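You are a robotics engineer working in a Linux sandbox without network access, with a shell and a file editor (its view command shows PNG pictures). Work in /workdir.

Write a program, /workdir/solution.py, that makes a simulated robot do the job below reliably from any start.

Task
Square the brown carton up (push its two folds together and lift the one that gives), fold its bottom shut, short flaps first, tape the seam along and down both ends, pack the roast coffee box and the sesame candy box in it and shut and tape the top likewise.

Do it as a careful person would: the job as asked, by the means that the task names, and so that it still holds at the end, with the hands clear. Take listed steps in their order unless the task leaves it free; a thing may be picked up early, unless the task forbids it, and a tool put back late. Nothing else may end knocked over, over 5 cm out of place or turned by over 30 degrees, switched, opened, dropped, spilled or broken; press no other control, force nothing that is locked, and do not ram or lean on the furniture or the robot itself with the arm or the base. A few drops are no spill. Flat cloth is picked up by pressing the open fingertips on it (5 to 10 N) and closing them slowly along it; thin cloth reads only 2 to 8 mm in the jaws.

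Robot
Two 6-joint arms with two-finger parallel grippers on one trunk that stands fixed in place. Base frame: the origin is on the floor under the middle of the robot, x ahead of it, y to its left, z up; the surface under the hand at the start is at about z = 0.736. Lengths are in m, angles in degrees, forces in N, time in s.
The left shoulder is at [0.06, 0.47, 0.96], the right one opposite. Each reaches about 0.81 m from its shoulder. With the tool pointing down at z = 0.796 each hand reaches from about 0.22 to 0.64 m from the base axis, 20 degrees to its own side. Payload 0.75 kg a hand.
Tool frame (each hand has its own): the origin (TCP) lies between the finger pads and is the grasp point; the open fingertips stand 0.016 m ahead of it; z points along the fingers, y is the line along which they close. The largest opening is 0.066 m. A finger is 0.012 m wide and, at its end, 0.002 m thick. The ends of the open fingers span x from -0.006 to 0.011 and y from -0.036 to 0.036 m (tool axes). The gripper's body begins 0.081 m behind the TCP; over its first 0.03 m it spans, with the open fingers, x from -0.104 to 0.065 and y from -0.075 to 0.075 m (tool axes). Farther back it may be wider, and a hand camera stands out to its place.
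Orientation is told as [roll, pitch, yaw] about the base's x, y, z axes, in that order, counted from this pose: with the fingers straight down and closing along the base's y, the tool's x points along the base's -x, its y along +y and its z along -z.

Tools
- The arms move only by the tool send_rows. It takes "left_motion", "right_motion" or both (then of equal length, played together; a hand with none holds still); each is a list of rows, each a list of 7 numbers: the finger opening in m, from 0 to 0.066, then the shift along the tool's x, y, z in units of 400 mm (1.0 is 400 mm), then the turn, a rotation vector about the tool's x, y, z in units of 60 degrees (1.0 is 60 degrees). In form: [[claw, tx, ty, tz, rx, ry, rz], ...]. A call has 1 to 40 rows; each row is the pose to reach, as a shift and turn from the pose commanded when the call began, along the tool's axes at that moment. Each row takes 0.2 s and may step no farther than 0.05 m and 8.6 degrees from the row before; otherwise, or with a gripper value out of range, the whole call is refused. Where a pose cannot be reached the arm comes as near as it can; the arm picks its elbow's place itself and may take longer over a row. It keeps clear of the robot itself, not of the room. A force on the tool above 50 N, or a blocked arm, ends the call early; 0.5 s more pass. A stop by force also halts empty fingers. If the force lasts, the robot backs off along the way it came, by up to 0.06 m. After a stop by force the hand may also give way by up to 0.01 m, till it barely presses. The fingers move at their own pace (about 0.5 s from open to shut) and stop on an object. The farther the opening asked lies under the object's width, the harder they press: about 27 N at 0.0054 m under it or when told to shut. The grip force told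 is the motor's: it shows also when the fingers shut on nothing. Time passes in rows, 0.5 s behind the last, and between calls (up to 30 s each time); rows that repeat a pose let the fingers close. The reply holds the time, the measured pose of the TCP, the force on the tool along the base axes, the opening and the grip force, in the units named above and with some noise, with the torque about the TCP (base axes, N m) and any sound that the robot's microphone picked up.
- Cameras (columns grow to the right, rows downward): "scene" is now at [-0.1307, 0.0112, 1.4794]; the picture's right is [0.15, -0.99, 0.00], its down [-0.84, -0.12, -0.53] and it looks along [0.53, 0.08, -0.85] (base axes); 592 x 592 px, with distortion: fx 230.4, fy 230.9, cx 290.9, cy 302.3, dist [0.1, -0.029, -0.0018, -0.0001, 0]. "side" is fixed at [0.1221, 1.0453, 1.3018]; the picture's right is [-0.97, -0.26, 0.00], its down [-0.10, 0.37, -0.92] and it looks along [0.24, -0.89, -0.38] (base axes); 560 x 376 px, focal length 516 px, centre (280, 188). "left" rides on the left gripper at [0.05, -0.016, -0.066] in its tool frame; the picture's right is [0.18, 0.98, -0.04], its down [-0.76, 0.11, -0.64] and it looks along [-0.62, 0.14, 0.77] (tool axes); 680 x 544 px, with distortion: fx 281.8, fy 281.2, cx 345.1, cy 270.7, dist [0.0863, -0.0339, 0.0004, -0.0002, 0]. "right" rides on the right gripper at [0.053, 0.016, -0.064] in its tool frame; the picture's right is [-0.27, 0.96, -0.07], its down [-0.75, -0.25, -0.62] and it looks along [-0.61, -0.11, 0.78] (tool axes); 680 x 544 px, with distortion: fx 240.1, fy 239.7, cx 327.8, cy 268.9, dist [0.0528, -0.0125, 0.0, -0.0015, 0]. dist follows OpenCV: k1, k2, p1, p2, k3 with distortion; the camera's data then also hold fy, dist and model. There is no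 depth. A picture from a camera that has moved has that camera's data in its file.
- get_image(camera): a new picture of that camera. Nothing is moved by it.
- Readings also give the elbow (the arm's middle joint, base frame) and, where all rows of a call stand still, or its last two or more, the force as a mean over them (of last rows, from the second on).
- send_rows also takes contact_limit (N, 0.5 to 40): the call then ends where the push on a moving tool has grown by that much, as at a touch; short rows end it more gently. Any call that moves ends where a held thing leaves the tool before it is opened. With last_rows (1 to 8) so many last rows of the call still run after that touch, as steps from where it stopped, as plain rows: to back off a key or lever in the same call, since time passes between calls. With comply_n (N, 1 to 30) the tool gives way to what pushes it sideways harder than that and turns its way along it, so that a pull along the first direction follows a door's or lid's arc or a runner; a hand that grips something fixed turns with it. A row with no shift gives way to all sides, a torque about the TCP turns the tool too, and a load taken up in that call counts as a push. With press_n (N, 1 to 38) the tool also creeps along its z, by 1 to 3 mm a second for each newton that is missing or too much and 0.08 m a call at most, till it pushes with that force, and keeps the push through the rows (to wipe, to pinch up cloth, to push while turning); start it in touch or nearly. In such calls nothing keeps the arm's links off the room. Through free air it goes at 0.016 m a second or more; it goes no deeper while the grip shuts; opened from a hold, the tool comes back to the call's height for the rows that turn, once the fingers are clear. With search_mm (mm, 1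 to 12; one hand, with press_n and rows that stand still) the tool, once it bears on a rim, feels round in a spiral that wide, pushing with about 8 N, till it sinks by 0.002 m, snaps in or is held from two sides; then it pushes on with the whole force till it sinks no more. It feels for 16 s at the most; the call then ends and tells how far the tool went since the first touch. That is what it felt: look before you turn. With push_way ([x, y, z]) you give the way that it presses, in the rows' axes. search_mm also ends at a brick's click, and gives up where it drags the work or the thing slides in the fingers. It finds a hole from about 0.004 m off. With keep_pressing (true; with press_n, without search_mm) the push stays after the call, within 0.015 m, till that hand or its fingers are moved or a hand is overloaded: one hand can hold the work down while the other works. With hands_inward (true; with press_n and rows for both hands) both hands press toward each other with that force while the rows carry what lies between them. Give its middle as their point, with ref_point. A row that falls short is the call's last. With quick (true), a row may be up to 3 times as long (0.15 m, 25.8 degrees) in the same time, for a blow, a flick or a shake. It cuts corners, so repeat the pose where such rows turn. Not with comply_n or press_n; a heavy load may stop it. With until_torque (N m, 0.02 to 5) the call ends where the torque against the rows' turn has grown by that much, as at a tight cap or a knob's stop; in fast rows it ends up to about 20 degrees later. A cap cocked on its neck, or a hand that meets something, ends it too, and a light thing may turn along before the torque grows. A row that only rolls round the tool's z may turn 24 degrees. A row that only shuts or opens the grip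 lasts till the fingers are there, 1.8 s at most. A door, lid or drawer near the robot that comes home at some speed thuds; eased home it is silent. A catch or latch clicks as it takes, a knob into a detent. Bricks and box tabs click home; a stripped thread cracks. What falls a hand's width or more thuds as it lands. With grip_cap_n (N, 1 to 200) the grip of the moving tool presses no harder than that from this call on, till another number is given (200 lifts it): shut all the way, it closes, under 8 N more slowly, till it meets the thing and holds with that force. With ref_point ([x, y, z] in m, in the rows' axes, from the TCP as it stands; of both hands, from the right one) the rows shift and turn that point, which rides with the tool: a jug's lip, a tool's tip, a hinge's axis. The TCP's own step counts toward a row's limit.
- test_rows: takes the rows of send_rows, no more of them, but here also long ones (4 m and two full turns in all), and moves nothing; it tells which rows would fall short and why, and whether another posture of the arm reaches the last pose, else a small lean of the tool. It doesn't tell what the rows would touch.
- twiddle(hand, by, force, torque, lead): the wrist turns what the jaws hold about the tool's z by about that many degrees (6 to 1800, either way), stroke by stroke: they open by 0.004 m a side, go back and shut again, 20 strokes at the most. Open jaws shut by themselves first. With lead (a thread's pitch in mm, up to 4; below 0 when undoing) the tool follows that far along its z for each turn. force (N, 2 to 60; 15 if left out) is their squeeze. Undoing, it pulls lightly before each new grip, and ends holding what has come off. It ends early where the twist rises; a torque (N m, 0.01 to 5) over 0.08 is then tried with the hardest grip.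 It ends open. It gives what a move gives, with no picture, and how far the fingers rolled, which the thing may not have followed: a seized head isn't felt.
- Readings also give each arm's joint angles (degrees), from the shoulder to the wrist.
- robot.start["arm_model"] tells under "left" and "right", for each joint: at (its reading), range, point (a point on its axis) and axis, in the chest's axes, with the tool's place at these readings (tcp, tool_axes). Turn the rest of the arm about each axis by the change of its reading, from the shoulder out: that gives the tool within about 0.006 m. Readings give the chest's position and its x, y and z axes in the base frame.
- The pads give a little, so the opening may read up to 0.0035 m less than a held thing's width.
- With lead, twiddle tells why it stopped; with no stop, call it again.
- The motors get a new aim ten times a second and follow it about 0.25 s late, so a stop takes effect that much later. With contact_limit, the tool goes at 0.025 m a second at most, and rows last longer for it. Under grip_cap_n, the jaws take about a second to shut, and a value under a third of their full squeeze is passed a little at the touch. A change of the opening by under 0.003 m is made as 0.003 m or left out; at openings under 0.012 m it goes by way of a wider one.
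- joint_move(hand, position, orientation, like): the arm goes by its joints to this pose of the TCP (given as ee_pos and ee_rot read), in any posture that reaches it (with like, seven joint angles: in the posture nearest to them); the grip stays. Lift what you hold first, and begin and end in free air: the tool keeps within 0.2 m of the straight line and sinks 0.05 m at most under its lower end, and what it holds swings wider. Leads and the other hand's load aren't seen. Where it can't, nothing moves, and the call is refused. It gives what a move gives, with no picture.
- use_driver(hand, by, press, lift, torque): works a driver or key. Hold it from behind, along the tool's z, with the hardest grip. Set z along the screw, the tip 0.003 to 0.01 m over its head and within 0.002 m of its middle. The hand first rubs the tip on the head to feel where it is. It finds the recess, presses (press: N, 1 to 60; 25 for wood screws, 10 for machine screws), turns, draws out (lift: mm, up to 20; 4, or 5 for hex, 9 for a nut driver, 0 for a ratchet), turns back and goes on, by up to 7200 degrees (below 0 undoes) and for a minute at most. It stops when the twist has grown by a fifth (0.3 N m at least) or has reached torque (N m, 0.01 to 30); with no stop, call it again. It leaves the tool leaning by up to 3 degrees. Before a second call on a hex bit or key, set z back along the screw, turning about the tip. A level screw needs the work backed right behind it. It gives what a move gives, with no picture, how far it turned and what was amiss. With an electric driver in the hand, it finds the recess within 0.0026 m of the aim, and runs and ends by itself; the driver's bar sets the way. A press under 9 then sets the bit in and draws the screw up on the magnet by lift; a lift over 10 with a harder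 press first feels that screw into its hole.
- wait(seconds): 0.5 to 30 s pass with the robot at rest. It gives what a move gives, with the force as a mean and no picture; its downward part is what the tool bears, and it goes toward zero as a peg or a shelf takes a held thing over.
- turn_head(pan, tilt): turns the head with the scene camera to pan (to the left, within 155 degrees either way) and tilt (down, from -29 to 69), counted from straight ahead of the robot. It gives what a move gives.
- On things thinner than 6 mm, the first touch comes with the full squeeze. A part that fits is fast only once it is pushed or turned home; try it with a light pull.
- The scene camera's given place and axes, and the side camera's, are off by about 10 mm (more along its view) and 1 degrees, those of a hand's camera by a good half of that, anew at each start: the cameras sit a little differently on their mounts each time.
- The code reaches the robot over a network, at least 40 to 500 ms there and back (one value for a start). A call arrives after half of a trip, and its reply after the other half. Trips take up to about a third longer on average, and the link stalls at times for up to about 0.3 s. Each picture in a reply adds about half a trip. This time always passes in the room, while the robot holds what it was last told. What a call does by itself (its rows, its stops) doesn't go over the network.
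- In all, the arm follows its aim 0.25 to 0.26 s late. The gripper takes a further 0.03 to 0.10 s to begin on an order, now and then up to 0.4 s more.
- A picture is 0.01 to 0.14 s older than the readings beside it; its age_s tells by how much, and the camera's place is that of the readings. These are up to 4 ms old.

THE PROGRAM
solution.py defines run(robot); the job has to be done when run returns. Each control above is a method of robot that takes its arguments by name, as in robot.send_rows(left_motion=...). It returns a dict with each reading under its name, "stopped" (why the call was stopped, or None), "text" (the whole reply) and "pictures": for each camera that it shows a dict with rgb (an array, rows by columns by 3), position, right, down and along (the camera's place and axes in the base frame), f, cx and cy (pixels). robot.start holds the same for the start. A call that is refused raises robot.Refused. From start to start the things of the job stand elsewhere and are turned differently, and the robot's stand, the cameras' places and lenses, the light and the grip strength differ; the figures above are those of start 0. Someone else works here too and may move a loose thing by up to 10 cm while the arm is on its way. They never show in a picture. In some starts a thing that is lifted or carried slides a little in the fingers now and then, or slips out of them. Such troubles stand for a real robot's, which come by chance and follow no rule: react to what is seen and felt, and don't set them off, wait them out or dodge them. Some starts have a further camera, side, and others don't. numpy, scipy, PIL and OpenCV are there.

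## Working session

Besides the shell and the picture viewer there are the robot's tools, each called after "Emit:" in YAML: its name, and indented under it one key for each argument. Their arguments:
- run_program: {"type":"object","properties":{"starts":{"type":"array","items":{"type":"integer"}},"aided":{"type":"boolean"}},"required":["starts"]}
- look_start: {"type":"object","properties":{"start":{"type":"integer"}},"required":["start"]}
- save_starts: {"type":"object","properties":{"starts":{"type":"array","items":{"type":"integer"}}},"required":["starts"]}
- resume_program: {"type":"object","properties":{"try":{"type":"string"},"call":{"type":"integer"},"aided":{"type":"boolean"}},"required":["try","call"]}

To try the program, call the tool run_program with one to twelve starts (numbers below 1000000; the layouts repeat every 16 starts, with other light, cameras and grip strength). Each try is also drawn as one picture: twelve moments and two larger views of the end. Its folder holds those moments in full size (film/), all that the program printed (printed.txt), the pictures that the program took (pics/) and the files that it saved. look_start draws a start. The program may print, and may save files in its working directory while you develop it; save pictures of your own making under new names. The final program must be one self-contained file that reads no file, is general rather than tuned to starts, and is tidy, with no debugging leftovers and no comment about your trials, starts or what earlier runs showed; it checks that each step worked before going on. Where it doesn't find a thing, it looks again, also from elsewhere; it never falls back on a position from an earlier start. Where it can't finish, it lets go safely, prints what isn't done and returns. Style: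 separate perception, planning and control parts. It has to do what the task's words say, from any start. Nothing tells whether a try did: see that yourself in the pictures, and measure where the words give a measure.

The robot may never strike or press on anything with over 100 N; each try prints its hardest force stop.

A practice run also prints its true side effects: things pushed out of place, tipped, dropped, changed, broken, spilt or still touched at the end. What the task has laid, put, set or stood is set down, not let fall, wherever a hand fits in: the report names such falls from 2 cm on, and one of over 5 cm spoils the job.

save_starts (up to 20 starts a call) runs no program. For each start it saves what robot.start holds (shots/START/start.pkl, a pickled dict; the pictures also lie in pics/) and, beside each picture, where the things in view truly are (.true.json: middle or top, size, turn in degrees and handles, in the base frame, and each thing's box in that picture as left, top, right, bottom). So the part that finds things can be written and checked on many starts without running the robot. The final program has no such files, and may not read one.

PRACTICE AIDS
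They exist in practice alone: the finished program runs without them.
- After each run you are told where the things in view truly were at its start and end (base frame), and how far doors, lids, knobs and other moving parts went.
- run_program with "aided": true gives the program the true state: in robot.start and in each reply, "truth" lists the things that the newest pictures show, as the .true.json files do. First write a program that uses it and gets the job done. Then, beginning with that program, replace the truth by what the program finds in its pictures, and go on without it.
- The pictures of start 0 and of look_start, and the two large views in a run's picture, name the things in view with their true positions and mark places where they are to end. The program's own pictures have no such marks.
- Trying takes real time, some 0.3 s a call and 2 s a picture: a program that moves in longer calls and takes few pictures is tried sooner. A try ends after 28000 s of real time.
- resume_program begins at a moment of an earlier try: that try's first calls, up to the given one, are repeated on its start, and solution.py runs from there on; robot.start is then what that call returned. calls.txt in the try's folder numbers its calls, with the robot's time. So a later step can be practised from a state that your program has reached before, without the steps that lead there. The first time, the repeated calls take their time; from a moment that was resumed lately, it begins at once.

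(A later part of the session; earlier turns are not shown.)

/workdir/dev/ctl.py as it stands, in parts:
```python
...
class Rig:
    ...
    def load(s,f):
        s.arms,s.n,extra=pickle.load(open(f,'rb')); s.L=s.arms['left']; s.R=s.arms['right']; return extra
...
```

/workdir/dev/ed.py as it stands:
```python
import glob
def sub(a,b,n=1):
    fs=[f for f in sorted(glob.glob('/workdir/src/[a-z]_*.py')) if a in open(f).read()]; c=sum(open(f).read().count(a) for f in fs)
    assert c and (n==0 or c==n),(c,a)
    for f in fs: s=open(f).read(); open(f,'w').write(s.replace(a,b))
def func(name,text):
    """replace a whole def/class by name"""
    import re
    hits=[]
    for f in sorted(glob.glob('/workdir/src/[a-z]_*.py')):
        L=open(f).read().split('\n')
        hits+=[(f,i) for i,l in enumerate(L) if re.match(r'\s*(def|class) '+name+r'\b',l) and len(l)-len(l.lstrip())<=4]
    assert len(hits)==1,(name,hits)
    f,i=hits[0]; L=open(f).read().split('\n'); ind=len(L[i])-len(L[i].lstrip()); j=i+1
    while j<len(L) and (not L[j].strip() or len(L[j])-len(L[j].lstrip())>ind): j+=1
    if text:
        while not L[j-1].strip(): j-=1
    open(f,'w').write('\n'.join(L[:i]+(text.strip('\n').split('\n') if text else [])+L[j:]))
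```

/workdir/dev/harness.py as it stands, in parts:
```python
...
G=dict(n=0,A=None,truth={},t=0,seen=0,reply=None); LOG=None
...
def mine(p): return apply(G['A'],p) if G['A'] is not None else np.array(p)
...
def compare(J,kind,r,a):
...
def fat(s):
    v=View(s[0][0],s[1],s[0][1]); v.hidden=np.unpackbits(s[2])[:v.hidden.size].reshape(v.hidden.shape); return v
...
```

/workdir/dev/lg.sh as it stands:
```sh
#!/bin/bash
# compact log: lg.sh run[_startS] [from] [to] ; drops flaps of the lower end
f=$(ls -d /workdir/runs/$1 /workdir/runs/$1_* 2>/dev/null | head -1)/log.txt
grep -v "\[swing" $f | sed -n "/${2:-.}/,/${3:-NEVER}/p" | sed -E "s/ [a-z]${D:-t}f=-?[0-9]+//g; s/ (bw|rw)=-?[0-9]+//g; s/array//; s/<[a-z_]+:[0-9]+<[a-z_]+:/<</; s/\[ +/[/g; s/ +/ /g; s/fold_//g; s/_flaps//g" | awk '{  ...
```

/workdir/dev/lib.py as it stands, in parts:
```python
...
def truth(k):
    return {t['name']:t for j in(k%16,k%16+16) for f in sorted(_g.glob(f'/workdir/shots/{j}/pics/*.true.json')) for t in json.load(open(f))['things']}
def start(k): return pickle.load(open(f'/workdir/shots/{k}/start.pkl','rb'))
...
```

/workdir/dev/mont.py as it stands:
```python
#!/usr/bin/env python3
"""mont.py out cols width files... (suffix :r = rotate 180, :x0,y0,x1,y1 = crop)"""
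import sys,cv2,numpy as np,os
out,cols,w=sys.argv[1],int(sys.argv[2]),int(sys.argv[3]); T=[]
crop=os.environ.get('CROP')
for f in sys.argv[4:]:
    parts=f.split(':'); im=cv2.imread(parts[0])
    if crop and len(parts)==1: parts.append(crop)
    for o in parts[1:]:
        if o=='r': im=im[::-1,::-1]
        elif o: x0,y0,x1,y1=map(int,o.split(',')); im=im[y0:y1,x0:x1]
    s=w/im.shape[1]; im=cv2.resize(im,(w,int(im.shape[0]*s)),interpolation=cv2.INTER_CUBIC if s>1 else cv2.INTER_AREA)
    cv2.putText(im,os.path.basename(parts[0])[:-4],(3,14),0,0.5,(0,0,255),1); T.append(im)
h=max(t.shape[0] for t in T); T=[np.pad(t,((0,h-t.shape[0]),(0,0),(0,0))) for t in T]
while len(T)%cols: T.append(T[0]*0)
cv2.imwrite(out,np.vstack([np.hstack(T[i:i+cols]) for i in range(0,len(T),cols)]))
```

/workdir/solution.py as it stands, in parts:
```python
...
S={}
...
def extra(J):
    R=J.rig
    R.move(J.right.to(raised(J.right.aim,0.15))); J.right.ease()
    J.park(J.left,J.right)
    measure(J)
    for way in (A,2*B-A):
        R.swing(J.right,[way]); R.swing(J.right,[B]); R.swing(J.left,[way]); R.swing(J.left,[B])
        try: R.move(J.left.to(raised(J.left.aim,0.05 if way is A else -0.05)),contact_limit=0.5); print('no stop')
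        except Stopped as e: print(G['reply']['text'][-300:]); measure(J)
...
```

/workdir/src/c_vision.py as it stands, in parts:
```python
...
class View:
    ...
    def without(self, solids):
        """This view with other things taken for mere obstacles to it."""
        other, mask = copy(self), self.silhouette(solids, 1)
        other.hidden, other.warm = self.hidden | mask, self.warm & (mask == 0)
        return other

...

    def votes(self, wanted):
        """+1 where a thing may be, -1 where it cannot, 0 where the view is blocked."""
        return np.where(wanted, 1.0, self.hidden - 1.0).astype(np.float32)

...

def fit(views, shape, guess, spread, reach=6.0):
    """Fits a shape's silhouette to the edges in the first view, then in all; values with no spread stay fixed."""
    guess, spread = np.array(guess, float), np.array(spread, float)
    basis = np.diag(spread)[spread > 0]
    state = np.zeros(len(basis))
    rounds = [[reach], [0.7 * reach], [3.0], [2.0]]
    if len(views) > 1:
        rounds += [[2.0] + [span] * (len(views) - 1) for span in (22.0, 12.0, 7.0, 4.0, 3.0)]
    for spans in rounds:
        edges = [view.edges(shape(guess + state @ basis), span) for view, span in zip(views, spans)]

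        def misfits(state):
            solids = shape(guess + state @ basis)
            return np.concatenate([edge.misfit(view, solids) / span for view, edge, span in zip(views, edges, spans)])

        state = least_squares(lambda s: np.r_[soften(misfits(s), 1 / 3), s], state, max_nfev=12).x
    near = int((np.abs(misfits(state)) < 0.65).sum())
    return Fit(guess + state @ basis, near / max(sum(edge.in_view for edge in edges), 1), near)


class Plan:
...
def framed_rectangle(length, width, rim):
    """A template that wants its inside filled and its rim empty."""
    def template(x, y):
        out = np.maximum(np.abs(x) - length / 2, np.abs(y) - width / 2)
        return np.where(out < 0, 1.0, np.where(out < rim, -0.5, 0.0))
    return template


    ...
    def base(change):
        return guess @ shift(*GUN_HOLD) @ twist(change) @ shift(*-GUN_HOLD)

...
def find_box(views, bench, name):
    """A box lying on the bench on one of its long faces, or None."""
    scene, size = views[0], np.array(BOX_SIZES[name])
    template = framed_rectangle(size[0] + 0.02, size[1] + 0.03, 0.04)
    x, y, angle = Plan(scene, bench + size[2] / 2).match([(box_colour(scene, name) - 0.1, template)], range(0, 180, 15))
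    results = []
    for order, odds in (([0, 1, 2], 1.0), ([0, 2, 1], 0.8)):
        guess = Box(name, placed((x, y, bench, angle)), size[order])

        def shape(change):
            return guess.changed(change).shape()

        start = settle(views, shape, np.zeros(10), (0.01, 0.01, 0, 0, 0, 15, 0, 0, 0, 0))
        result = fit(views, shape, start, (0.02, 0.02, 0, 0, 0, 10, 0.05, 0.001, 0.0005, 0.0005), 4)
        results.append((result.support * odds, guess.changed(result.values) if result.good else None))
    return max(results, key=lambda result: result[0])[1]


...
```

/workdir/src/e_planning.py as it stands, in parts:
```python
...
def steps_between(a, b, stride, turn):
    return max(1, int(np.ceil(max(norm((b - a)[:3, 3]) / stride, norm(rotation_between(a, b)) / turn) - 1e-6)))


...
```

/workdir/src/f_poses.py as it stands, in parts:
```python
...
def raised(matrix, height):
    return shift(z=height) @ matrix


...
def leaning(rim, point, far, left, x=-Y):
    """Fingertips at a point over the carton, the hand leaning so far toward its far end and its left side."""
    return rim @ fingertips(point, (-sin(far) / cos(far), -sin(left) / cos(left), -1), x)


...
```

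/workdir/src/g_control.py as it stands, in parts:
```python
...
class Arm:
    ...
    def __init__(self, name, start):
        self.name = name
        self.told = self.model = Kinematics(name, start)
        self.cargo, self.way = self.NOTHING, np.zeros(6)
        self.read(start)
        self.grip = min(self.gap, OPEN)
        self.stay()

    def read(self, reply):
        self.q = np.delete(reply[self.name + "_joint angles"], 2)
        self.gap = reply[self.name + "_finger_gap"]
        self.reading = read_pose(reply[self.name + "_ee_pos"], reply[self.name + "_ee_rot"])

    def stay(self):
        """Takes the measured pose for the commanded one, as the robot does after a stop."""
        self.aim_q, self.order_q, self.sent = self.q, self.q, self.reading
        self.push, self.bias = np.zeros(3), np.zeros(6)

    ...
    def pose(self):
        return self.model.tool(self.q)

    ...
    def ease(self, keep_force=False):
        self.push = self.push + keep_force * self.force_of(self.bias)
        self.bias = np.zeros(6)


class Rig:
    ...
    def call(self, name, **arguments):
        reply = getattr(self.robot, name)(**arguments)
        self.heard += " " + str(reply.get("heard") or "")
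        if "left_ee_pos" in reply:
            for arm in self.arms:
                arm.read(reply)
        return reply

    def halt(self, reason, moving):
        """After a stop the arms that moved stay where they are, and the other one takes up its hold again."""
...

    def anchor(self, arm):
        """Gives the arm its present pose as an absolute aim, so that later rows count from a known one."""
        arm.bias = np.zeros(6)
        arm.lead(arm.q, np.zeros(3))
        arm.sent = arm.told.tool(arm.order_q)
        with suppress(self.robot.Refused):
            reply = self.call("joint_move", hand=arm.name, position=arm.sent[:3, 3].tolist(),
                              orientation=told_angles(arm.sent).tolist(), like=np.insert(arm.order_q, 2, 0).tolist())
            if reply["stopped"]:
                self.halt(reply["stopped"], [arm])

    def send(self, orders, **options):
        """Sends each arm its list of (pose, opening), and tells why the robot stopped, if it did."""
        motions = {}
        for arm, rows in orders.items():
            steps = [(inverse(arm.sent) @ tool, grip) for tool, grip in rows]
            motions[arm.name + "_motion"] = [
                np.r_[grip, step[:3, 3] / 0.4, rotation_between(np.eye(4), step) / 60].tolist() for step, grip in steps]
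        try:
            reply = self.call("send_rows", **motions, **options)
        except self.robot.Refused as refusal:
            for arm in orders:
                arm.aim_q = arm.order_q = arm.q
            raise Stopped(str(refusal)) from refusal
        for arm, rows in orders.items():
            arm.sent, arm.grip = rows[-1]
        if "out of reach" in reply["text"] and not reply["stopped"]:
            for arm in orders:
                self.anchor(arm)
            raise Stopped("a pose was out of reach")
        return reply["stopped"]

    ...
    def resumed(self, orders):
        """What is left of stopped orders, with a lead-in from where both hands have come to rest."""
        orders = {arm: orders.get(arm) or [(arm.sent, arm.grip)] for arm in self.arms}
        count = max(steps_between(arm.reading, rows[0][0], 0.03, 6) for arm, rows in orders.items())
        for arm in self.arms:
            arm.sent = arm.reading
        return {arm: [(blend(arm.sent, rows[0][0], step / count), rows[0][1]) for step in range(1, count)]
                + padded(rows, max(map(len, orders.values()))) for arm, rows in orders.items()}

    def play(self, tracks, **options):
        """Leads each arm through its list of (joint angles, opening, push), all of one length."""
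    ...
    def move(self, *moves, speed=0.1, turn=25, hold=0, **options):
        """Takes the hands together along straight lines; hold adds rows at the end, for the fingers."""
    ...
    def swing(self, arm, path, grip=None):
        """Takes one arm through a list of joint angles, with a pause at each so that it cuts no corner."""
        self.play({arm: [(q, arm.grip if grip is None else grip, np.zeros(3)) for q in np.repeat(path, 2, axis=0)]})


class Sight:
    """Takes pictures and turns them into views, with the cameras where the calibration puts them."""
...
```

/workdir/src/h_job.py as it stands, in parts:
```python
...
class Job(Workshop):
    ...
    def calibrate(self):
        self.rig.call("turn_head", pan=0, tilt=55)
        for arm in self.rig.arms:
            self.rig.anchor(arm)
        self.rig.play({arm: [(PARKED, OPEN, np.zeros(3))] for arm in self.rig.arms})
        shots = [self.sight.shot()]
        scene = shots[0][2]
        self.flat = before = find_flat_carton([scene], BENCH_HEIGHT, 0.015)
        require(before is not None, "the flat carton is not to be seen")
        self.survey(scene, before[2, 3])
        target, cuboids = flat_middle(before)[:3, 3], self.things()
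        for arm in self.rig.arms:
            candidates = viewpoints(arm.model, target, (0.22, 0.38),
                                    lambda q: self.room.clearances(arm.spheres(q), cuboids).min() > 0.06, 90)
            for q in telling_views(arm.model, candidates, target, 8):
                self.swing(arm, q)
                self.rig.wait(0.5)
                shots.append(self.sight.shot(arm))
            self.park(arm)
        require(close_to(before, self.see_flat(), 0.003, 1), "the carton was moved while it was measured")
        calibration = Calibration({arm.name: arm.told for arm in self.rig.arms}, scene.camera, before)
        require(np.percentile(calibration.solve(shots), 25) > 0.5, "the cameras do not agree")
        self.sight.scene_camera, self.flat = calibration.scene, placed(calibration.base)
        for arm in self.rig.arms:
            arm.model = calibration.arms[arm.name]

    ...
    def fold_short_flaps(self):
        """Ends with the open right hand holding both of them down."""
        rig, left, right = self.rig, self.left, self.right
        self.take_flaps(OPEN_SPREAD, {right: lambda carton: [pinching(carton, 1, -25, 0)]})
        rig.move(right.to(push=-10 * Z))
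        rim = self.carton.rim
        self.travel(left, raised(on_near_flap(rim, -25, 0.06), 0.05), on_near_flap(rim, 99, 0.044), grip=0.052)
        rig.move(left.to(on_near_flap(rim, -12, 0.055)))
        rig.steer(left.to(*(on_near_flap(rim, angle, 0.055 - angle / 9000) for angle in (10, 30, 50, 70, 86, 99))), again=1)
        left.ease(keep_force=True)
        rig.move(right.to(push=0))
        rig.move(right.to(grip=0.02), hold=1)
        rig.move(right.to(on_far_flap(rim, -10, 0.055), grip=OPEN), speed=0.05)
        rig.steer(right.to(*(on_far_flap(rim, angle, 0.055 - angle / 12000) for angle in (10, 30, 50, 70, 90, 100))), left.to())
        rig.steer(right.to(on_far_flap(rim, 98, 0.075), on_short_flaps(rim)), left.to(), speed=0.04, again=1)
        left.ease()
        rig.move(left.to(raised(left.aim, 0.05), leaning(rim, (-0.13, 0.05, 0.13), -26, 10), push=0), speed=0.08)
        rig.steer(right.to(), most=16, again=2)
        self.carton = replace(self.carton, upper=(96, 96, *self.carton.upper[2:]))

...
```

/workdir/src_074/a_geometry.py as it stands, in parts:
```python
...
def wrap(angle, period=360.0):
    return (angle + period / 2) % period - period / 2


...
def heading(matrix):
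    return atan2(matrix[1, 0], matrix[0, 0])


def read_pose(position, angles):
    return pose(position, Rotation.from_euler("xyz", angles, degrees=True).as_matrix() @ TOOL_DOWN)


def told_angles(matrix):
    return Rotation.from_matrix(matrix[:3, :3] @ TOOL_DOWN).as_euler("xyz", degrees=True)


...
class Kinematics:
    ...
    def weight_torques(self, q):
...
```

Emit:
resume_program:
  try: "076_start5"
  call: 285
  aided: true

```text
start 5: the program crashed; ended at 550 s after 37 calls; force stops 0; side effects: none; picture: runs/078_start5/film.png
truly, at the start (base frame, m): brown carton middle [0.44, -0.086, 0.748], turned -125.0 degrees; roast coffee box middle [0.331, 0.27, 0.776], turned -89.0 degrees; brown carton inside top [0.403, -0.06, 0.824], turned -125.0 degrees; sesame candy box middle [0.546, 0.15, 0.766], turned -33.0 degrees; brown carton back bottom flap middle [0.281, -0.157, 0.757], turned to 0.0 degrees (shut 90.0, open 0.0); brown carton back wall middle [0.354, -0.208, 0.757], turned to 178.0 degrees (shut 90.0, open 0.0); brown carton front bottom flap middle [0.367, -0.035, 0.748], turned to 0.0 degrees (shut 90.0, open 0.0); brown carton right bottom flap middle [0.264, -0.188, 0.75], turned to -0.0 degrees (shut 90.0, open 0.0); brown carton left bottom flap middle [0.391, -0.008, 0.754], turned to 0.0 degrees (shut 90.0, open 0.0); brown carton left wall middle [0.46, -0.057, 0.754], turned to 2.0 degrees (shut 90.0, open 0.0); brown carton back top flap middle [0.426, -0.259, 0.757], turned to 0.0 degrees (shut 90.0, open 0.0); brown carton front top flap middle [0.513, -0.137, 0.748], turned to 0.0 degrees (shut 90.0, open 0.0); brown carton left top flap middle [0.53, -0.106, 0.754], turned to 0.0 degrees (shut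 90.0, open 0.0); red tape gun middle [0.414, -0.434, 0.775], turned -5.0 degrees
truly, at the end (base frame, m): brown carton middle [0.362, -0.126, 0.872], turned -25.0 degrees; roast coffee box middle [0.558, 0.409, 0.776], turned -7.0 degrees; brown carton inside top [0.394, -0.057, 0.917], turned -25.0 degrees; sesame candy box middle [0.362, 0.438, 0.766], turned -7.0 degrees; red tape gun middle [0.435, -0.434, 0.775], turned -5.0 degrees; brown carton front bottom flap middle [0.35, -0.152, 0.949], turned to -47.2 degrees (shut 90.0, open 0.0)
truly, parts that move: brown carton back bottom flap turns from 90 (shut) to 0 (open) degrees: 0 at the start, -25.8 to 0.1 on the way, -12.1 at the end; brown carton back wall turns from 90 (shut) to 0 (open) degrees: 178 at the start, 45 to 178 on the way, 89.9 at the end; brown carton front bottom flap turns from 90 (shut) to 0 (open) degrees: 0 at the start, -82.9 to 0.1 on the way, -47.2 at the end; brown carton right bottom flap turns from 90 (shut) to 0 (open) degrees: -0 at the start, -0.7 to 105.3 on the way, 57 at the end; brown carton left bottom flap turns from 90 (shut) to 0 (open) degrees: 0 at the start, -5.4 to 114.8 on the way, 66.6 at the end; brown carton left wall turns from 90 (shut) to 0 (open) degrees: 2 at the start, 2 to 135 on the way, 90.1 at the end; brown carton back top flap turns from 90 (shut) to 0 (open) degrees: 0 at the start, -0.6 to 2.7 on the way, 1.9 at the end; brown carton front top flap turns from 90 (shut) to 0 (open) degrees: 0 at the start, 0 to 4.1 on the way, 0.8 at the end
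resumed dq [np.float64(0.0), np.float64(0.0)]
short 319, Traceback (most recent call last):
  File "<frozen runpy>", line 203, in _run_module_as_main
  File "<frozen runpy>", line 88, in _run_code
  File "solution.py", line 34, in run
    def run(robot): go(robot,resume='076_start5/splay0',last='short',extra=extra)
                    ~~^^^^^^^^^^^^^^^^^^^^^^^^^^^^^^^^^^^^^^^^^^^^^^^^^^^^^^^^^^^
  File "/workdir/dev/harness.py", line 110, in go
    if extra: extra(J)
              ~~~~~^^^
  File "solution.py", line 29, in extra
    measure(J)
    ~~~~~~~^^^
  File "solution.py", line 18, in measure
    q0,sent0,(po,pq)=S[a.name]; T=[]
                     ~^^^^^^^^
KeyError: 'left'
```

```bash
cd /workdir && python3 - <<'EOF'
s=open('solution.py').read()
s=s.replace("""    R.move(J.right.to(raised(J.right.aim,0.15))); J.right.ease()
""","""    for a in R.arms: a.read(R.robot.start); a.stay(); a.grip=min(a.gap,OPEN); S[a.name]=(a.q.copy(),a.reading.copy(),(a.q,a.q))
    print(R.robot.start['text'][-120:])
    R.move(J.right.to(raised(J.right.aim,0.13)),J.left.to(raised(J.left.aim,0.13)))
""").replace("last='short'","last='splay0'")
open('solution.py','w').write(s)
EOF
```

```text
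(no output)
```

Emit:
resume_program:
  try: "076_start5"
  call: 315
  aided: true

```text
start 5: the program ran to its end; ended at 689 s after 99 calls; force stops 0; side effects: none; picture: runs/079_start5/film.png
truly, at the start (base frame, m): brown carton middle [0.44, -0.086, 0.748], turned -125.0 degrees; roast coffee box middle [0.331, 0.27, 0.776], turned -89.0 degrees; brown carton inside top [0.403, -0.06, 0.824], turned -125.0 degrees; sesame candy box middle [0.546, 0.15, 0.766], turned -33.0 degrees; brown carton back bottom flap middle [0.281, -0.157, 0.757], turned to 0.0 degrees (shut 90.0, open 0.0); brown carton back wall middle [0.354, -0.208, 0.757], turned to 178.0 degrees (shut 90.0, open 0.0); brown carton front bottom flap middle [0.367, -0.035, 0.748], turned to 0.0 degrees (shut 90.0, open 0.0); brown carton right bottom flap middle [0.264, -0.188, 0.75], turned to -0.0 degrees (shut 90.0, open 0.0); brown carton left bottom flap middle [0.391, -0.008, 0.754], turned to 0.0 degrees (shut 90.0, open 0.0); brown carton left wall middle [0.46, -0.057, 0.754], turned to 2.0 degrees (shut 90.0, open 0.0); brown carton back top flap middle [0.426, -0.259, 0.757], turned to 0.0 degrees (shut 90.0, open 0.0); brown carton front top flap middle [0.513, -0.137, 0.748], turned to 0.0 degrees (shut 90.0, open 0.0); brown carton left top flap middle [0.53, -0.106, 0.754], turned to 0.0 degrees (shut 90.0, open 0.0); red tape gun middle [0.414, -0.434, 0.775], turned -5.0 degrees
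truly, at the end (base frame, m): brown carton middle [0.347, -0.124, 0.872], turned -26.0 degrees; roast coffee box middle [0.558, 0.409, 0.776], turned -7.0 degrees; brown carton inside top [0.381, -0.055, 0.917], turned -26.0 degrees; sesame candy box middle [0.362, 0.438, 0.766], turned -7.0 degrees; brown carton right bottom flap middle [0.455, -0.091, 0.94], turned to 57.0 degrees (shut 90.0, open 0.0); brown carton front bottom flap middle [0.334, -0.149, 0.949], turned to -47.2 degrees (shut 90.0, open 0.0); brown carton right wall middle [0.483, -0.106, 0.872], turned to 88.4 degrees (shut 90.0, open 0.0); red tape gun middle [0.435, -0.434, 0.775], turned -5.0 degrees; brown carton back bottom flap middle [0.423, 0.019, 0.96], turned to -12.1 degrees (shut 90.0, open 0.0); brown carton right top flap middle [0.483, -0.106, 0.788], turned to -0.0 degrees (shut 90.0, open 0.0); brown carton back wall middle [0.419, 0.012, 0.872], turned to 91.6 degrees (shut 90.0, open 0.0); brown carton front top flap middle [0.347, -0.123, 0.784], turned to 1.4 degrees (shut 90.0, open 0.0); brown carton left bottom flap middle [0.314, -0.023, 0.934], turned to 66.8 degrees (shut 90.0, open 0.0); brown carton back top flap middle [0.419, 0.01, 0.784], turned to 2.0 degrees (shut 90.0, open 0.0); brown carton left wall middle [0.283, -0.006, 0.872], turned to 88.4 degrees (shut 90.0, open 0.0); brown carton left top flap middle [0.283, -0.006, 0.788], turned to 0.0 degrees (shut 90.0, open 0.0)
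truly, parts that move: brown carton back bottom flap turns from 90 (shut) to 0 (open) degrees: 0 at the start, -12.1 to 0 on the way, -12.1 at the end; brown carton back wall turns from 90 (shut) to 0 (open) degrees: 178 at the start, 89 to 178 on the way, 91.6 at the end; brown carton front bottom flap turns from 90 (shut) to 0 (open) degrees: 0 at the start, -47.2 to 0 on the way, -47.2 at the end; brown carton right bottom flap turns from 90 (shut) to 0 (open) degrees: -0 at the start, -0.7 to 104 on the way, 57 at the end; brown carton left bottom flap turns from 90 (shut) to 0 (open) degrees: 0 at the start, -0.1 to 114.4 on the way, 66.8 at the end; brown carton left wall turns from 90 (shut) to 0 (open) degrees: 2 at the start, 2 to 91 on the way, 88.4 at the end; brown carton back top flap turns from 90 (shut) to 0 (open) degrees: 0 at the start, 0 to 3 on the way, 2 at the end; brown carton front top flap turns from 90 (shut) to 0 (open) degrees: 0 at the start, 0 to 3.5 on the way, 1.4 at the end
resumed dq [np.float64(109.7), np.float64(47.10000000000001)]
ilt: [-0.1, 55.0]
stopped in row 3 (left hand): the held thing left the tool; the commanded pose is now the measured one
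left true-read [ 0.364 -1.015 -0.694 -0.335  0.203  0.379] sag [-0.    -1.109 -0.707 -0.141 -0.08  -0.   ] prev order-q [0. 0. 0. 0. 0. 0.] moved [0. 0. 0. 0. 0. 0.]
right true-read [-0.108 -1.196  0.179  0.307 -0.329 -0.425] sag [-0.    -1.222 -0.674  0.254 -0.011 -0.   ] prev order-q [0. 0. 0. 0. 0. 0.] moved [0. 0. 0. 0. 0. 0.]
STOP 321  stopped in row 1 (left hand): the force on the tool changed by as much as was asked; the commanded pose now lies on the row's line, as far along as the tool got
.1]
right_elbow: [0.186, -0.424, 1.235]
left joints allow a turn about the tool's z of: [180.0, -160.0]
right joints allow a turn about the tool's z of: [160.0, -180.0]
chest position: [0.0002, 0.0002, 0.96]
chest axes: [[1.0, 0.0, 0.0], [0.0, 1.0, 0.0], [0.0, 0.0, 1.0]]
head pan, tilt: [-0.1, 55.0]
left true-read [-0.052 -0.653 -0.483  0.417 -0.424 -0.027] sag [-0.    -1.056 -0.738  0.037 -0.084 -0.   ] prev order-q [-0.05  -0.41  -1.221 -0.006 -0.194  0.37 ] moved [ 0.   0.  -0.8 -0.2  0.4  0.3]
right true-read [-0.122 -0.756 -0.98  -0.019  0.324  0.091] sag [-0.    -1.052 -0.738  0.038 -0.084 -0.   ] prev order-q [ 0.05  -0.21  -1.321  0.094  0.006  0.27 ] moved [ 0.   0.   0.   0.  -0.1  0. ]
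STOP 355  stopped in row 1 (left hand): the force on the tool changed by as much as was asked; the commanded pose now lies on the row's line, as far along as the tool got
8]
right_elbow: [0.183, -0.4261, 1.237]
left joints allow a turn about the tool's z of: [180.0, -160.0]
right joints allow a turn about the tool's z of: [160.0, -180.0]
chest position: [0.0002, 0.0002, 0.96]
chest axes: [[1.0, 0.0, 0.0], [0.0, 1.0, 0.0], [0.0, 0.0, 1.0]]
head pan, tilt: [-0.1, 55.0]
left true-read [ 0.05  -1.497  0.01  -0.031 -0.46   0.382] sag [-0.    -1.051 -0.734  0.037 -0.081 -0.   ] prev order-q [-0.05  -1.796  0.049 -0.12  -0.17   0.03 ] moved [ 0.   0.   0.9  0.  -0.6  0. ]
right true-read [ 0.168 -0.672 -0.78  -0.177 -0.057  0.421] sag [-0.    -1.054 -0.736  0.035 -0.082 -0.   ] prev order-q [-0.05  -1.896  0.049  0.08  -0.07  -0.37 ] moved [0. 0. 0. 0. 0. 0.]
```

```bash
cd /workdir
dev/lg.sh 077_start0 "== room" | sed -n '14,50p' | sed -E 's/\[([a-z_]+:[0-9]+)[^]]*\]/\1/' | cut -c1-150; dev/lg.sh 077_start4 "== room" | sed -E 's/\[([a-z_]+:[0-9]+)[^]]*\]/\1/' | grep -v release| cut -c1-130 | head -40
```

```text
 79 131s release_box:189 l [408 420 767] lag[2 0 2] F[1 0 2] g65.9
 80 132s put_box:200 l [390 424 846] lag[0 -1 1] F[4 -2 -2] g65.9
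82 see_box set_aside:203 roast [0.577 0.078 0.735] -14 err [1 -1 -1] 0.9 size [-5 -3 -2] sup [0.98, 0.95] 0.2s
86 see_box take_box:169 roast [0.573 0.087 0.735] 166 err [-3 9 -6] 0.7 size [-22 -10 -11] sup [0.78, 0.87] 0.3s
 87 141s take_box:177 l [554 89 820] lag[-1 3 -5] F[-6 5 3] g65.9
 88 144s take_box:178 l [569 58 808] lag[4 29 -27] F[-6 0 15] g65.9
88 Trouble: the fingers came down on something
 89 145s clear_hand:642 l [569 57 811] lag[0 1 -3] F[0 0 -3] g65.9
 90 147s clear_hand:650 l [533 71 868] lag[0 0 -2] F[7 -6 -2] g65.9
 91 148s clear_hand:642 r [358 -549 1121] lag[-1 0 0] F[-3 0 -2] g65.9
 92 150s clear_hand:650 r [347 -547 1191] lag[-1 0 -1] F[-4 2 -5] g65.9
96 see_box set_aside:203 roast [0.596 0.071 0.735] -9 err [1 2 -1] 2.0 size [-6 -3 -3] sup [0.76, 0.64] 0.2s
100 see_box take_box:169 roast [0.591 0.079 0.735] 169 err [-4 10 -6] -0.0 size [-22 -11 -12] sup [0.79, 0.75] 0.3s
 101 167s take_box:177 l [574 80 820] lag[-2 3 -5] F[-4 2 2] g65.9
 102 169s take_box:178 l [590 77 780] lag[1 2 0] F[-10 6 2] g65.9
 103 172s take_box:179 l [592 77 780] lag[-1 1 0] F[0 0 1] g55.4
103 Trouble: the fingers missed the roast coffee box
 104 172s clear_hand:642 l [593 77 780] lag[-1 0 0] F[-10 7 2] g55.4
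 105 174s clear_hand:649 l [593 77 780] lag[-1 0 0] F[-9 7 2] g65.9
 106 176s clear_hand:650 l [558 84 842] lag[0 0 -1] F[8 -6 -2] g65.9
 107 177s clear_hand:642 r [356 -549 1117] lag[0 0 2] F[4 1 3] g65.9
 108 179s clear_hand:650 r [345 -548 1188] lag[-1 0 0] F[-4 1 -5] g65.9
112 see_box set_aside:203 roast [0.615 0.071 0.735] 166 err [1 0 -1] 0.5 size [-5 -3 -2] sup [1.0, 0.95] 0.1s
116 see_box take_box:169 roast [0.61 0.08 0.735] 165 err [-4 9 -5] 0.3 size [-21 -10 -11] sup [0.78, 0.86] 0.3s
 117 196s take_box:177 l [591 83 819] lag[-1 2 -3] F[-8 6 1] g65.9
 118 198s take_box:178 l [608 80 778] lag[1 1 2] F[-9 8 1] g65.9
 119 200s take_box:179 l [609 80 778] lag[0 0 3] F[-4 2 1] g55.0
119 Trouble: the fingers missed the roast coffee box
 120 201s clear_hand:642 l [610 80 777] lag[0 0 1] F[-10 8 2] g55.0
 121 203s clear_hand:649 l [609 80 777] lag[0 0 1] F[-10 7 2] g65.9
 122 205s clear_hand:650 l [577 89 840] lag[-1 0 -1] F[8 -6 -4] g65.9
 123 206s clear_hand:642 r [355 -548 1118] lag[0 0 1] F[4 -2 3] g65.9
 124 207s clear_hand:650 r [343 -547 1190] lag[0 0 -1] F[-3 2 -4] g65.9
FAIL room Failure('the fingers missed the roast coffee box') 126 [155, 661, 209, 180, 20]

== room
63 see_gun free_gun:472 [0.457 -0.454 0.738] -39 err [3 0 -1] handle [3 0 -1] sup [0.93] 0.3s
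66 see_box set_aside:203 sesame [0.417 0.18 0.738] 10 err [2 -2 -1] -0.2 size [-1 -1 0] sup [1.0, 0.73] 0.1s
70 see_box take_box:169 sesame [0.416 0.183 0.738] 10 err [1 1 0] -0.2 size [0 0 1] sup [0.95, 0.76] 0.3s
 71 121s take_box:177 l [404 180 807] lag[2 1 0] F[2 -1 2] g65.9
 72 123s take_box:178 l [416 182 767] lag[-1 1 1] F[-4 3 1] g65.9
 73 127s take_box:179 l [417 182 768] lag[-2 1 1] F[-3 4 1] g46.2
 74 128s take_box:183 l [417 183 808] lag[-1 0 0] F[-1 -1 -6] g46.2
 76 132s put_box:197 l [409 420 777] lag[1 0 3] F[1 -1 2] g46.2
 77 133s put_box:197 l [410 420 771] lag[0 0 -4] F[-3 0 10] g46.2
 81 138s put_box:200 l [390 423 844] lag[-1 0 0] F[4 -1 -2] g65.9
83 see_box set_aside:203 roast [0.575 0.065 0.738] 57 err [1 -1 -3] 4.6 size [-5 -4 -4] sup [0.78, 0.64] 0.2s
88 see_box take_box:169 roast [0.579 0.07 0.738] 51 err [5 4 -1] -0.8 size [2 0 1] sup [0.73, 0.55] 0.3s
 89 150s take_box:177 r [547 29 814] lag[-1 -1 2] F[-8 -7 1] g65.9
 90 152s take_box:178 r [565 50 787] lag[-2 0 0] F[-9 -9 3] g65.9
 91 155s take_box:179 r [566 52 787] lag[-2 -2 0] F[-2 -2 3] g48.1
 92 156s take_box:183 r [561 48 822] lag[2 2 5] F[1 -1 -5] g48.1
 94 162s put_box:197 r [321 -66 799] lag[-2 1 0] F[-1 -1 1] g48.1
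 95 163s put_box:197 r [321 -65 788] lag[-2 0 -2] F[-3 -5 6] g48.1
 99 168s put_box:200 r [311 -119 842] lag[4 -3 0] F[2 2 -4] g65.9
104 see_box take_box:169 roast [0.325 -0.048 0.738] 87 err [2 -1 -1] 0.5 size [0 -2 0] sup [0.85, 0.74] 0.3s
 105 182s take_box:177 l [328 -38 824] lag[-2 1 1] F[-4 7 1] g65.9
 106 185s take_box:178 l [323 -47 786] lag[1 -1 0] F[-4 7 2] g65.9
 107 188s take_box:179 l [325 -50 787] lag[0 2 0] F[0 -1 0] g48.1
 108 189s take_box:183 l [323 -49 830] lag[1 1 -4] F[0 1 -5] g48.1
 110 195s put_box:197 l [611 363 839] lag[-21 12 -41] F[3 -3 23] g64.0
 111 197s put_box:197 l [616 367 836] lag[-26 8 -51] F[0 -1 31] g65.9
 115 201s put_box:200 l [565 381 858] lag[4 -2 4] F[8 -1 -2] g65.9
done room: call 116 t=202
```

```bash
cd /workdir && ls runs/077_start4/film; python3 dev/mont.py /tmp/m.png 2 700 runs/077_start0/v086_box.png runs/077_start4/v088_box.png $(ls runs/077_start4/film/* | tail -2)
```

```text
00_0s.png
01_12s.png
02_32s.png
03_50s.png
04_71s.png
05_100s.png
06_109s.png
07_114s.png
08_134s.png
09_148s.png
10_174s.png
11_202s.png
```

View /tmp/m.png

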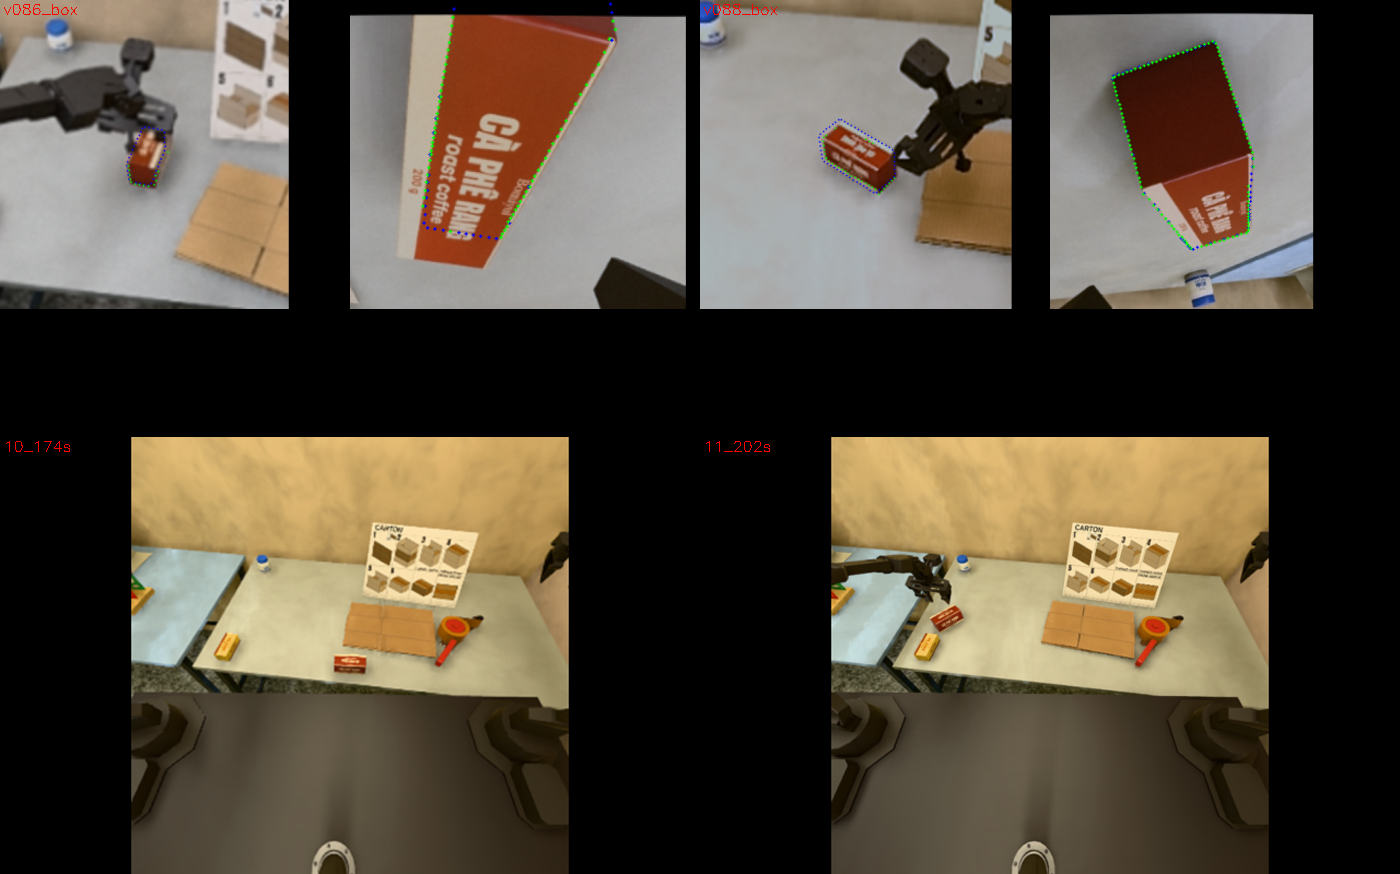

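```bash
cd /workdir/dev && python3 - <<'EOF'
from ed import *
sub('''        self.gap = reply[self.name + "_finger_gap"]
        self.reading = read_pose(reply[self.name + "_ee_pos"], reply[self.name + "_ee_rot"])
''','''        self.gap = reply[self.name + "_finger_gap"]
''')
func('stay','''
    def stopped(self):
        """After a stop the robot orders about what holds the arm where it is; later rows count from there."""
        order = self.q - self.SAG * self.told.weight_torques(self.q)
        self.sent, self.adrift = self.told.tool(order), True
        return order

    def stay(self):
        self.aim_q, self.order_q = self.q, self.stopped()
        self.push, self.bias, self.way = np.zeros(3), np.zeros(6), np.zeros(6)
''')
sub("self.cargo, self.way = self.NOTHING, np.zeros(6)","self.cargo = self.NOTHING")
func('anchor','''
    def anchor(self, arm):
        """Gives the arm its order anew as an absolute one, so that later rows count from a known pose."""
        tool = arm.told.tool(arm.order_q)
        with suppress(self.robot.Refused):
            reply = self.call("joint_move", hand=arm.name, position=tool[:3, 3].tolist(),
                              orientation=told_angles(tool).tolist(), like=np.insert(arm.order_q, 2, 0).tolist())
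            arm.sent, arm.adrift = tool, False
            if reply["stopped"]:
                self.halt(reply["stopped"], [arm])
''')
sub('''            for arm in orders:
                self.anchor(arm)
''','''            for arm in orders:
                arm.stay()
''')
sub('''        count = max(steps_between(arm.reading, rows[0][0], 0.03, 6) for arm, rows in orders.items())
        for arm in self.arms:
            arm.sent = arm.reading
''','''        for arm in self.arms:
            arm.stopped()
        count = max(steps_between(arm.sent, rows[0][0], 0.03, 6) for arm, rows in orders.items())
''')
sub('''for q in np.repeat(path, 2, axis=0)]})
''','''for q in np.repeat(path, 2, axis=0)]})
        if arm.adrift:
            self.anchor(arm)
''')
sub('''        for arm in self.rig.arms:
            self.rig.anchor(arm)
        self.rig.play({arm: [(PARKED, OPEN, np.zeros(3))] for arm in self.rig.arms})
''','''        for arm in self.rig.arms:
            self.rig.swing(arm, [PARKED], OPEN)
''')
sub('''        left.ease()
        rig.move(left.to(raised(left.aim, 0.05), leaning(''','''        left.ease()
        rig.move(left.to(grip=0.06))
        rig.move(left.to(raised(left.aim, 0.05), leaning(''')
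EOF
grep -n "reading" ../src/*.py harness.py dry2.py | grep -v c_vision; grep "^  109" ../runs/077_start4/log.txt; dev=1; ./lg.sh 076_start3 "== room" | sed -E 's/\[([a-z_]+:[0-9]+)[^]]*\]/\1/' | cut -c1-130 | head -12
python3 - <<'EOF'
from harness import *
for n in BOX_SIZES:
    S=np.array([sorted(truth(k)[n]['size'],reverse=True) for k in range(16)]); print(n,S.min(0),S.max(0), np.round(S[:,0]/BOX_SIZES[n][0],2)); print(np.array([truth(k)[n]['size'][1:] for k in range(16)]).T)
for f in('077_start0/v086','077_start4/v088'):
    d=pickle.load(open(f'/workdir/runs/{f}_box.pkl','rb')); v=fat(d['views'][1]); print(np.histogram(cv2.GaussianBlur(v.warmth,(0,0),1),np.arange(-.1,.5,.03))[0]//100)
EOF
cat rebox.py
```

```text
../src/d_calibration.py:4:    """Errors of the joint readings and the camera mounts, found from views of the flat carton."""
  109 194s [swing:97<travel:103<put_box:196] l [603 361 850] lag[-13  14 -24] F[ 2 -3 18] g57.3

== room
62 see_gun free_gun:472 [0.556 -0.406 0.73 ] -25 err [1 0 0] handle [0 0 0] sup [0.88] 0.3s
65 see_box set_aside:203 roast [0.396 0.184 0.73 ] -19 err [1 -2 -1] 0.1 size [-4 -1 -2] sup [0.98, 0.92] 0.1s
69 see_box take_box:169 roast [0.396 0.184 0.73 ] 161 err [1 -2 0] 0.0 size [0 1 0] sup [0.98, 0.8] 0.3s
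 70 125s take_box:177 l [387 186 826] lag[-1 2 -1] F[-3 3 1] g66.0
 71 127s take_box:178 l [396 184 786] lag[0 0 0] F[-3 2 2] g66.0
 72 130s take_box:179 l [396 184 785] lag[-1 0 1] F[-4 3 2] g54.6
 73 132s take_box:183 l [397 182 830] lag[-2 2 -4] F[-1 -1 -3] g55.2
STOP 74 swing:97<<196 stopped in row 1 (left hand): the held thing left the tool; the commanded pose is now the measured one
 q [41.5, 20.0, 0.0, 109.7, -8.0, 34.8, 30.5] [-14.9, -15.1, 0.0, 94.8, 0.3, 89.8, -0.1]
75 Trouble: stopped in row 1 (left hand): the held thing left the tool; the commanded pose is now the 
sesame candy box [0.102 0.047 0.037] [0.119 0.054 0.043] [1.06 1.03 1.07 1.05 0.93 1.   0.96 1.05 0.92 0.94 0.95 1.03 1.   0.96 0.98 1.03]
[[0.054 0.052 0.054 0.053 0.047 0.05  0.049 0.053 0.047 0.047 0.048 0.052 0.051 0.049 0.049 0.052]
 [0.043 0.041 0.043 0.043 0.037 0.04  0.039 0.043 0.037 0.038 0.038 0.041 0.041 0.039 0.039 0.042]]
roast coffee box [0.112 0.056 0.048] [0.13  0.065 0.056] [1.07 1.02 1.07 1.06 0.93 1.   0.97 1.06 0.93 0.94 0.95 1.02 1.01 0.97 0.98 1.03]
[[0.056 0.054 0.056 0.055 0.049 0.052 0.051 0.055 0.048 0.049 0.05  0.054 0.053 0.051 0.051 0.054]
 [0.064 0.062 0.065 0.064 0.056 0.06  0.059 0.064 0.056 0.057 0.058 0.062 0.061 0.059 0.059 0.062]]
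[   0    0  170 1031  224   41   26   21   19   32   30   32  437  372   45   19   14   13   16]
[  2  23 261 617 453 130  18  18   9   9  10  19 249 313 117  53  41  35  33]
from harness import *
import glob
for f in sorted(glob.glob('/workdir/runs/%s*/v*_box.pkl'%(sys.argv[1] if len(sys.argv)>1 else ''))):
    d=pickle.load(open(f,'rb')); G['A']=d['A']; G['truth']=d['truth']; LAST.clear()
    V=[fat(s).without(d['things']) for s in d['views']]
    b=find_box(V,d['bench'],d['args'][0]); print(f[14:-8],len(V),compare(None,'see_box',b,0)[1] if b else None,[round(x.support,2) for x in LAST])
```

```bash
cd /workdir/dev && python3 - <<'EOF'
from ed import *
sub('''    def votes(self, wanted):''','''    def creams(self):
        """This view with a pale cream taken for as warm as any stronger colour."""
        other = copy(self)
        other.tint, other.warm = 1.5 * self.warmth.clip(-0.05, 0.3), (self.warmth > 0.18) & (self.hidden == 0)
        return other

    def votes(self, wanted):''')
sub('''    template = framed_rectangle(size[0] + 0.02, size[1] + 0.03, 0.04)
''','''    views = [scene] + [view.creams() for view in views[1:]]
    template = framed_rectangle(size[0] + 0.02, size[1] + 0.03, 0.04)
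''')
EOF
cat > rebox.py <<'EOF'
from harness import *
import glob
n=0;E={1:[],2:[]}
for f in sorted(sum((glob.glob('/workdir/runs/%s*/v*_box.pkl'%a) for a in sys.argv[1:]),[])):
    d=pickle.load(open(f,'rb')); G['A']=d['A']; G['truth']=d['truth']; LAST.clear()
    V=[fat(s).without(d['things']) for s in d['views']]
    b=find_box(V,d['bench'],d['args'][0]); t=d['truth'].get(d['args'][0]); n+=1
    if b and t:
        e=np.r_[(b.base[:3,3]+b.size[2]/2*Z-mine(t['centre']))@b.base[:3,:3]*1e3,wrap(heading(b.base)-t['yaw']-heading(G['A']),180),(b.size-t['size'])*1e3]; E[len(V)].append(e)
    if not b or t and abs(e).max()>(9 if len(V)==1 else 4.5): print(f[14:-8],len(V),compare(None,'see_box',b,0)[1] if b else None,[round(x.support,2) for x in LAST])
for k in E: print(k,len(E[k]),np.mean(E[k],0).round(1),np.std(E[k],0).round(1))
EOF
python3 rebox.py 075 076 077
```

```text
075_start4/v088 2 roast  [0.577 0.07  0.739] 52 err [ 4  3 -1] -0.2 size [2 0 1] [0.73, 0.53]
076_start12/v086 2 roast  [0.372 0.074 0.738] 113 err [ 5  0 -1] 6.3 size [-1  0 -1] [0.79, 0.71]
076_start12/v105 1 roast  [0.392 0.371 0.738] 158 err [14 -4 -4] -1.1 size [-11  -6  -6] [0.83, 0.87]
076_start2/v412 2 roast  [0.297 0.314 0.731] 146 err [ 9  0 -2] -0.5 size [-4 -2 -3] [0.72, 0.52]
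076_start3/v105 2 roast  [0.397 0.177 0.73 ] 160 err [ 6 -3 -3] 1.4 size [5 2 2] [0.94, 0.9]
076_start7/v397 1 None [0.41, 0.67]
076_start9/v104 2 sesame [0.424 0.477 0.736] 1 err [ 5 -2 -1] -0.3 size [2 2 1] [0.99, 0.71]
077_start0/v100 2 roast  [0.594 0.079 0.735] 168 err [-1 10 -5] -0.6 size [-20  -9 -10] [0.77, 0.86]Traceback (most recent call last):
  File "/workdir/dev/rebox.py", line 9, in <module>
    e=np.r_[(b.base[:3,3]+b.size[2]/2*Z-mine(t['centre']))@b.base[:3,:3]*1e3,wrap(heading(b.base)-t['yaw']-heading(G['A']),180),(b.size-t['size'])*1e3]; E[len(V)].append(e)
                                                                                                           ~~~~~~~^^^^^^^^
  File "/workdir/src/a_geometry.py", line 111, in heading
    return atan2(matrix[1, 0], matrix[0, 0])
                 ~~~~~~^^^^^^
TypeError: 'NoneType' object is not subscriptable
```

```bash
cd /workdir/dev && sed -i "s/    if b and t:/    if G['A'] is None: continue\n    if b and t:/" rebox.py && python3 - <<'EOF'
from ed import *
sub('''def fit(views, shape, guess, spread, reach=6.0):
    """Fits a shape's silhouette to the edges in the first view, then in all; values with no spread stay fixed."""''','''def fit(views, shape, guess, spread, reach=6.0, settled=False):
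    """Fits a shape's silhouette to the edges in the first view, then in all; values with no spread stay fixed."""''')
sub('''        rounds += [[2.0] + [span] * (len(views) - 1) for span in (22.0, 12.0, 7.0, 4.0, 3.0)]
''','''        rounds = [[reach] + [30.0] * (len(views) - 1)] if settled else rounds
        rounds += [[2.0] + [span] * (len(views) - 1) for span in (22.0, 12.0, 7.0, 4.0, 3.0)]
''')
sub("(0.02, 0.02, 0, 0, 0, 10, 0.05, 0.001, 0.0005, 0.0005), 4)","(0.02, 0.02, 0, 0, 0, 10, 0.025, 0.001, 0.0005, 0.0005), 4, settled=True)")
EOF
python3 rebox.py 075 076 077; python3 mont.py /tmp/m.png 3 450 ../runs/076_start7/v397_box.png ../runs/076_start12/v105_box.png $(ls ../runs/076_start6/pics/*scene.png | tail -1)
```

```text
075_start4/v088 2 roast  [0.577 0.07  0.739] 52 err [ 4  3 -1] -0.1 size [2 0 1] [0.73, 0.63]
076_start12/v086 2 roast  [0.372 0.074 0.738] 113 err [ 5  0 -1] 6.3 size [-1  0 -1] [0.79, 0.69]
076_start12/v105 1 roast  [0.389 0.374 0.738] 158 err [11 -1 -2] -1.2 size [-4 -3 -3] [0.73, 0.8]
076_start2/v412 2 roast  [0.309 0.312 0.731] 146 err [21 -3 -5] -0.8 size [-16  -8  -8] [0.68, 0.62]
076_start3/v105 2 roast  [0.397 0.177 0.73 ] 160 err [ 6 -2 -3] 1.4 size [5 2 2] [0.94, 0.9]
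076_start7/v397 1 None [0.41, 0.89]
076_start8/v391 1 roast  [0.534 0.402 0.728] -17 err [ 9 -2  1] -9.4 size [6 3 3] [0.7, 0.48]
076_start9/v104 2 sesame [0.424 0.477 0.736] 1 err [ 5 -2 -1] -0.3 size [2 2 1] [0.99, 0.6]
077_start0/v100 2 roast  [0.594 0.079 0.735] 169 err [-1 10 -5] -0.4 size [-19  -9 -10] [0.77, 0.73]
077_start11/v065 1 roast  [0.447 0.068 0.73 ] 146 err [ 6 -8 -4] 2.3 size [-13  -7  -7] [0.93, 0.66]
077_start11/v069 2 roast  [0.433 0.075 0.73 ] 144 err [-8 -1 -3] 0.6 size [-12  -6  -7] [0.78, 0.78]
077_start11/v084 2 roast  [0.501 0.04  0.73 ] 144 err [-8 -1 -3] 0.2 size [-12  -6  -7] [0.77, 0.71]
077_start11/v098 2 roast  [0.501 0.04  0.73 ] 144 err [-7 -1 -3] 0.2 size [-12  -7  -7] [0.77, 0.71]
077_start4/v088 2 roast  [0.579 0.071 0.738] 52 err [5 4 0] -0.2 size [4 1 1] [0.73, 0.62]
077_start9/v069 2 roast  [0.583 0.06  0.736] 120 err [ 3 -4  0] -0.5 size [1 1 1] [0.99, 0.78]
1 50 [-0.3 -1.2 -1.4 -0.2 -3.1 -2.1 -2.1] [3.8 2.3 0.9 1.6 2.7 1.4 1.5]
2 53 [-0.2 -0.2 -0.4  0.  -0.2  0.5  0. ] [3.8 2.6 1.3 1.  4.6 2.6 2.5]
```

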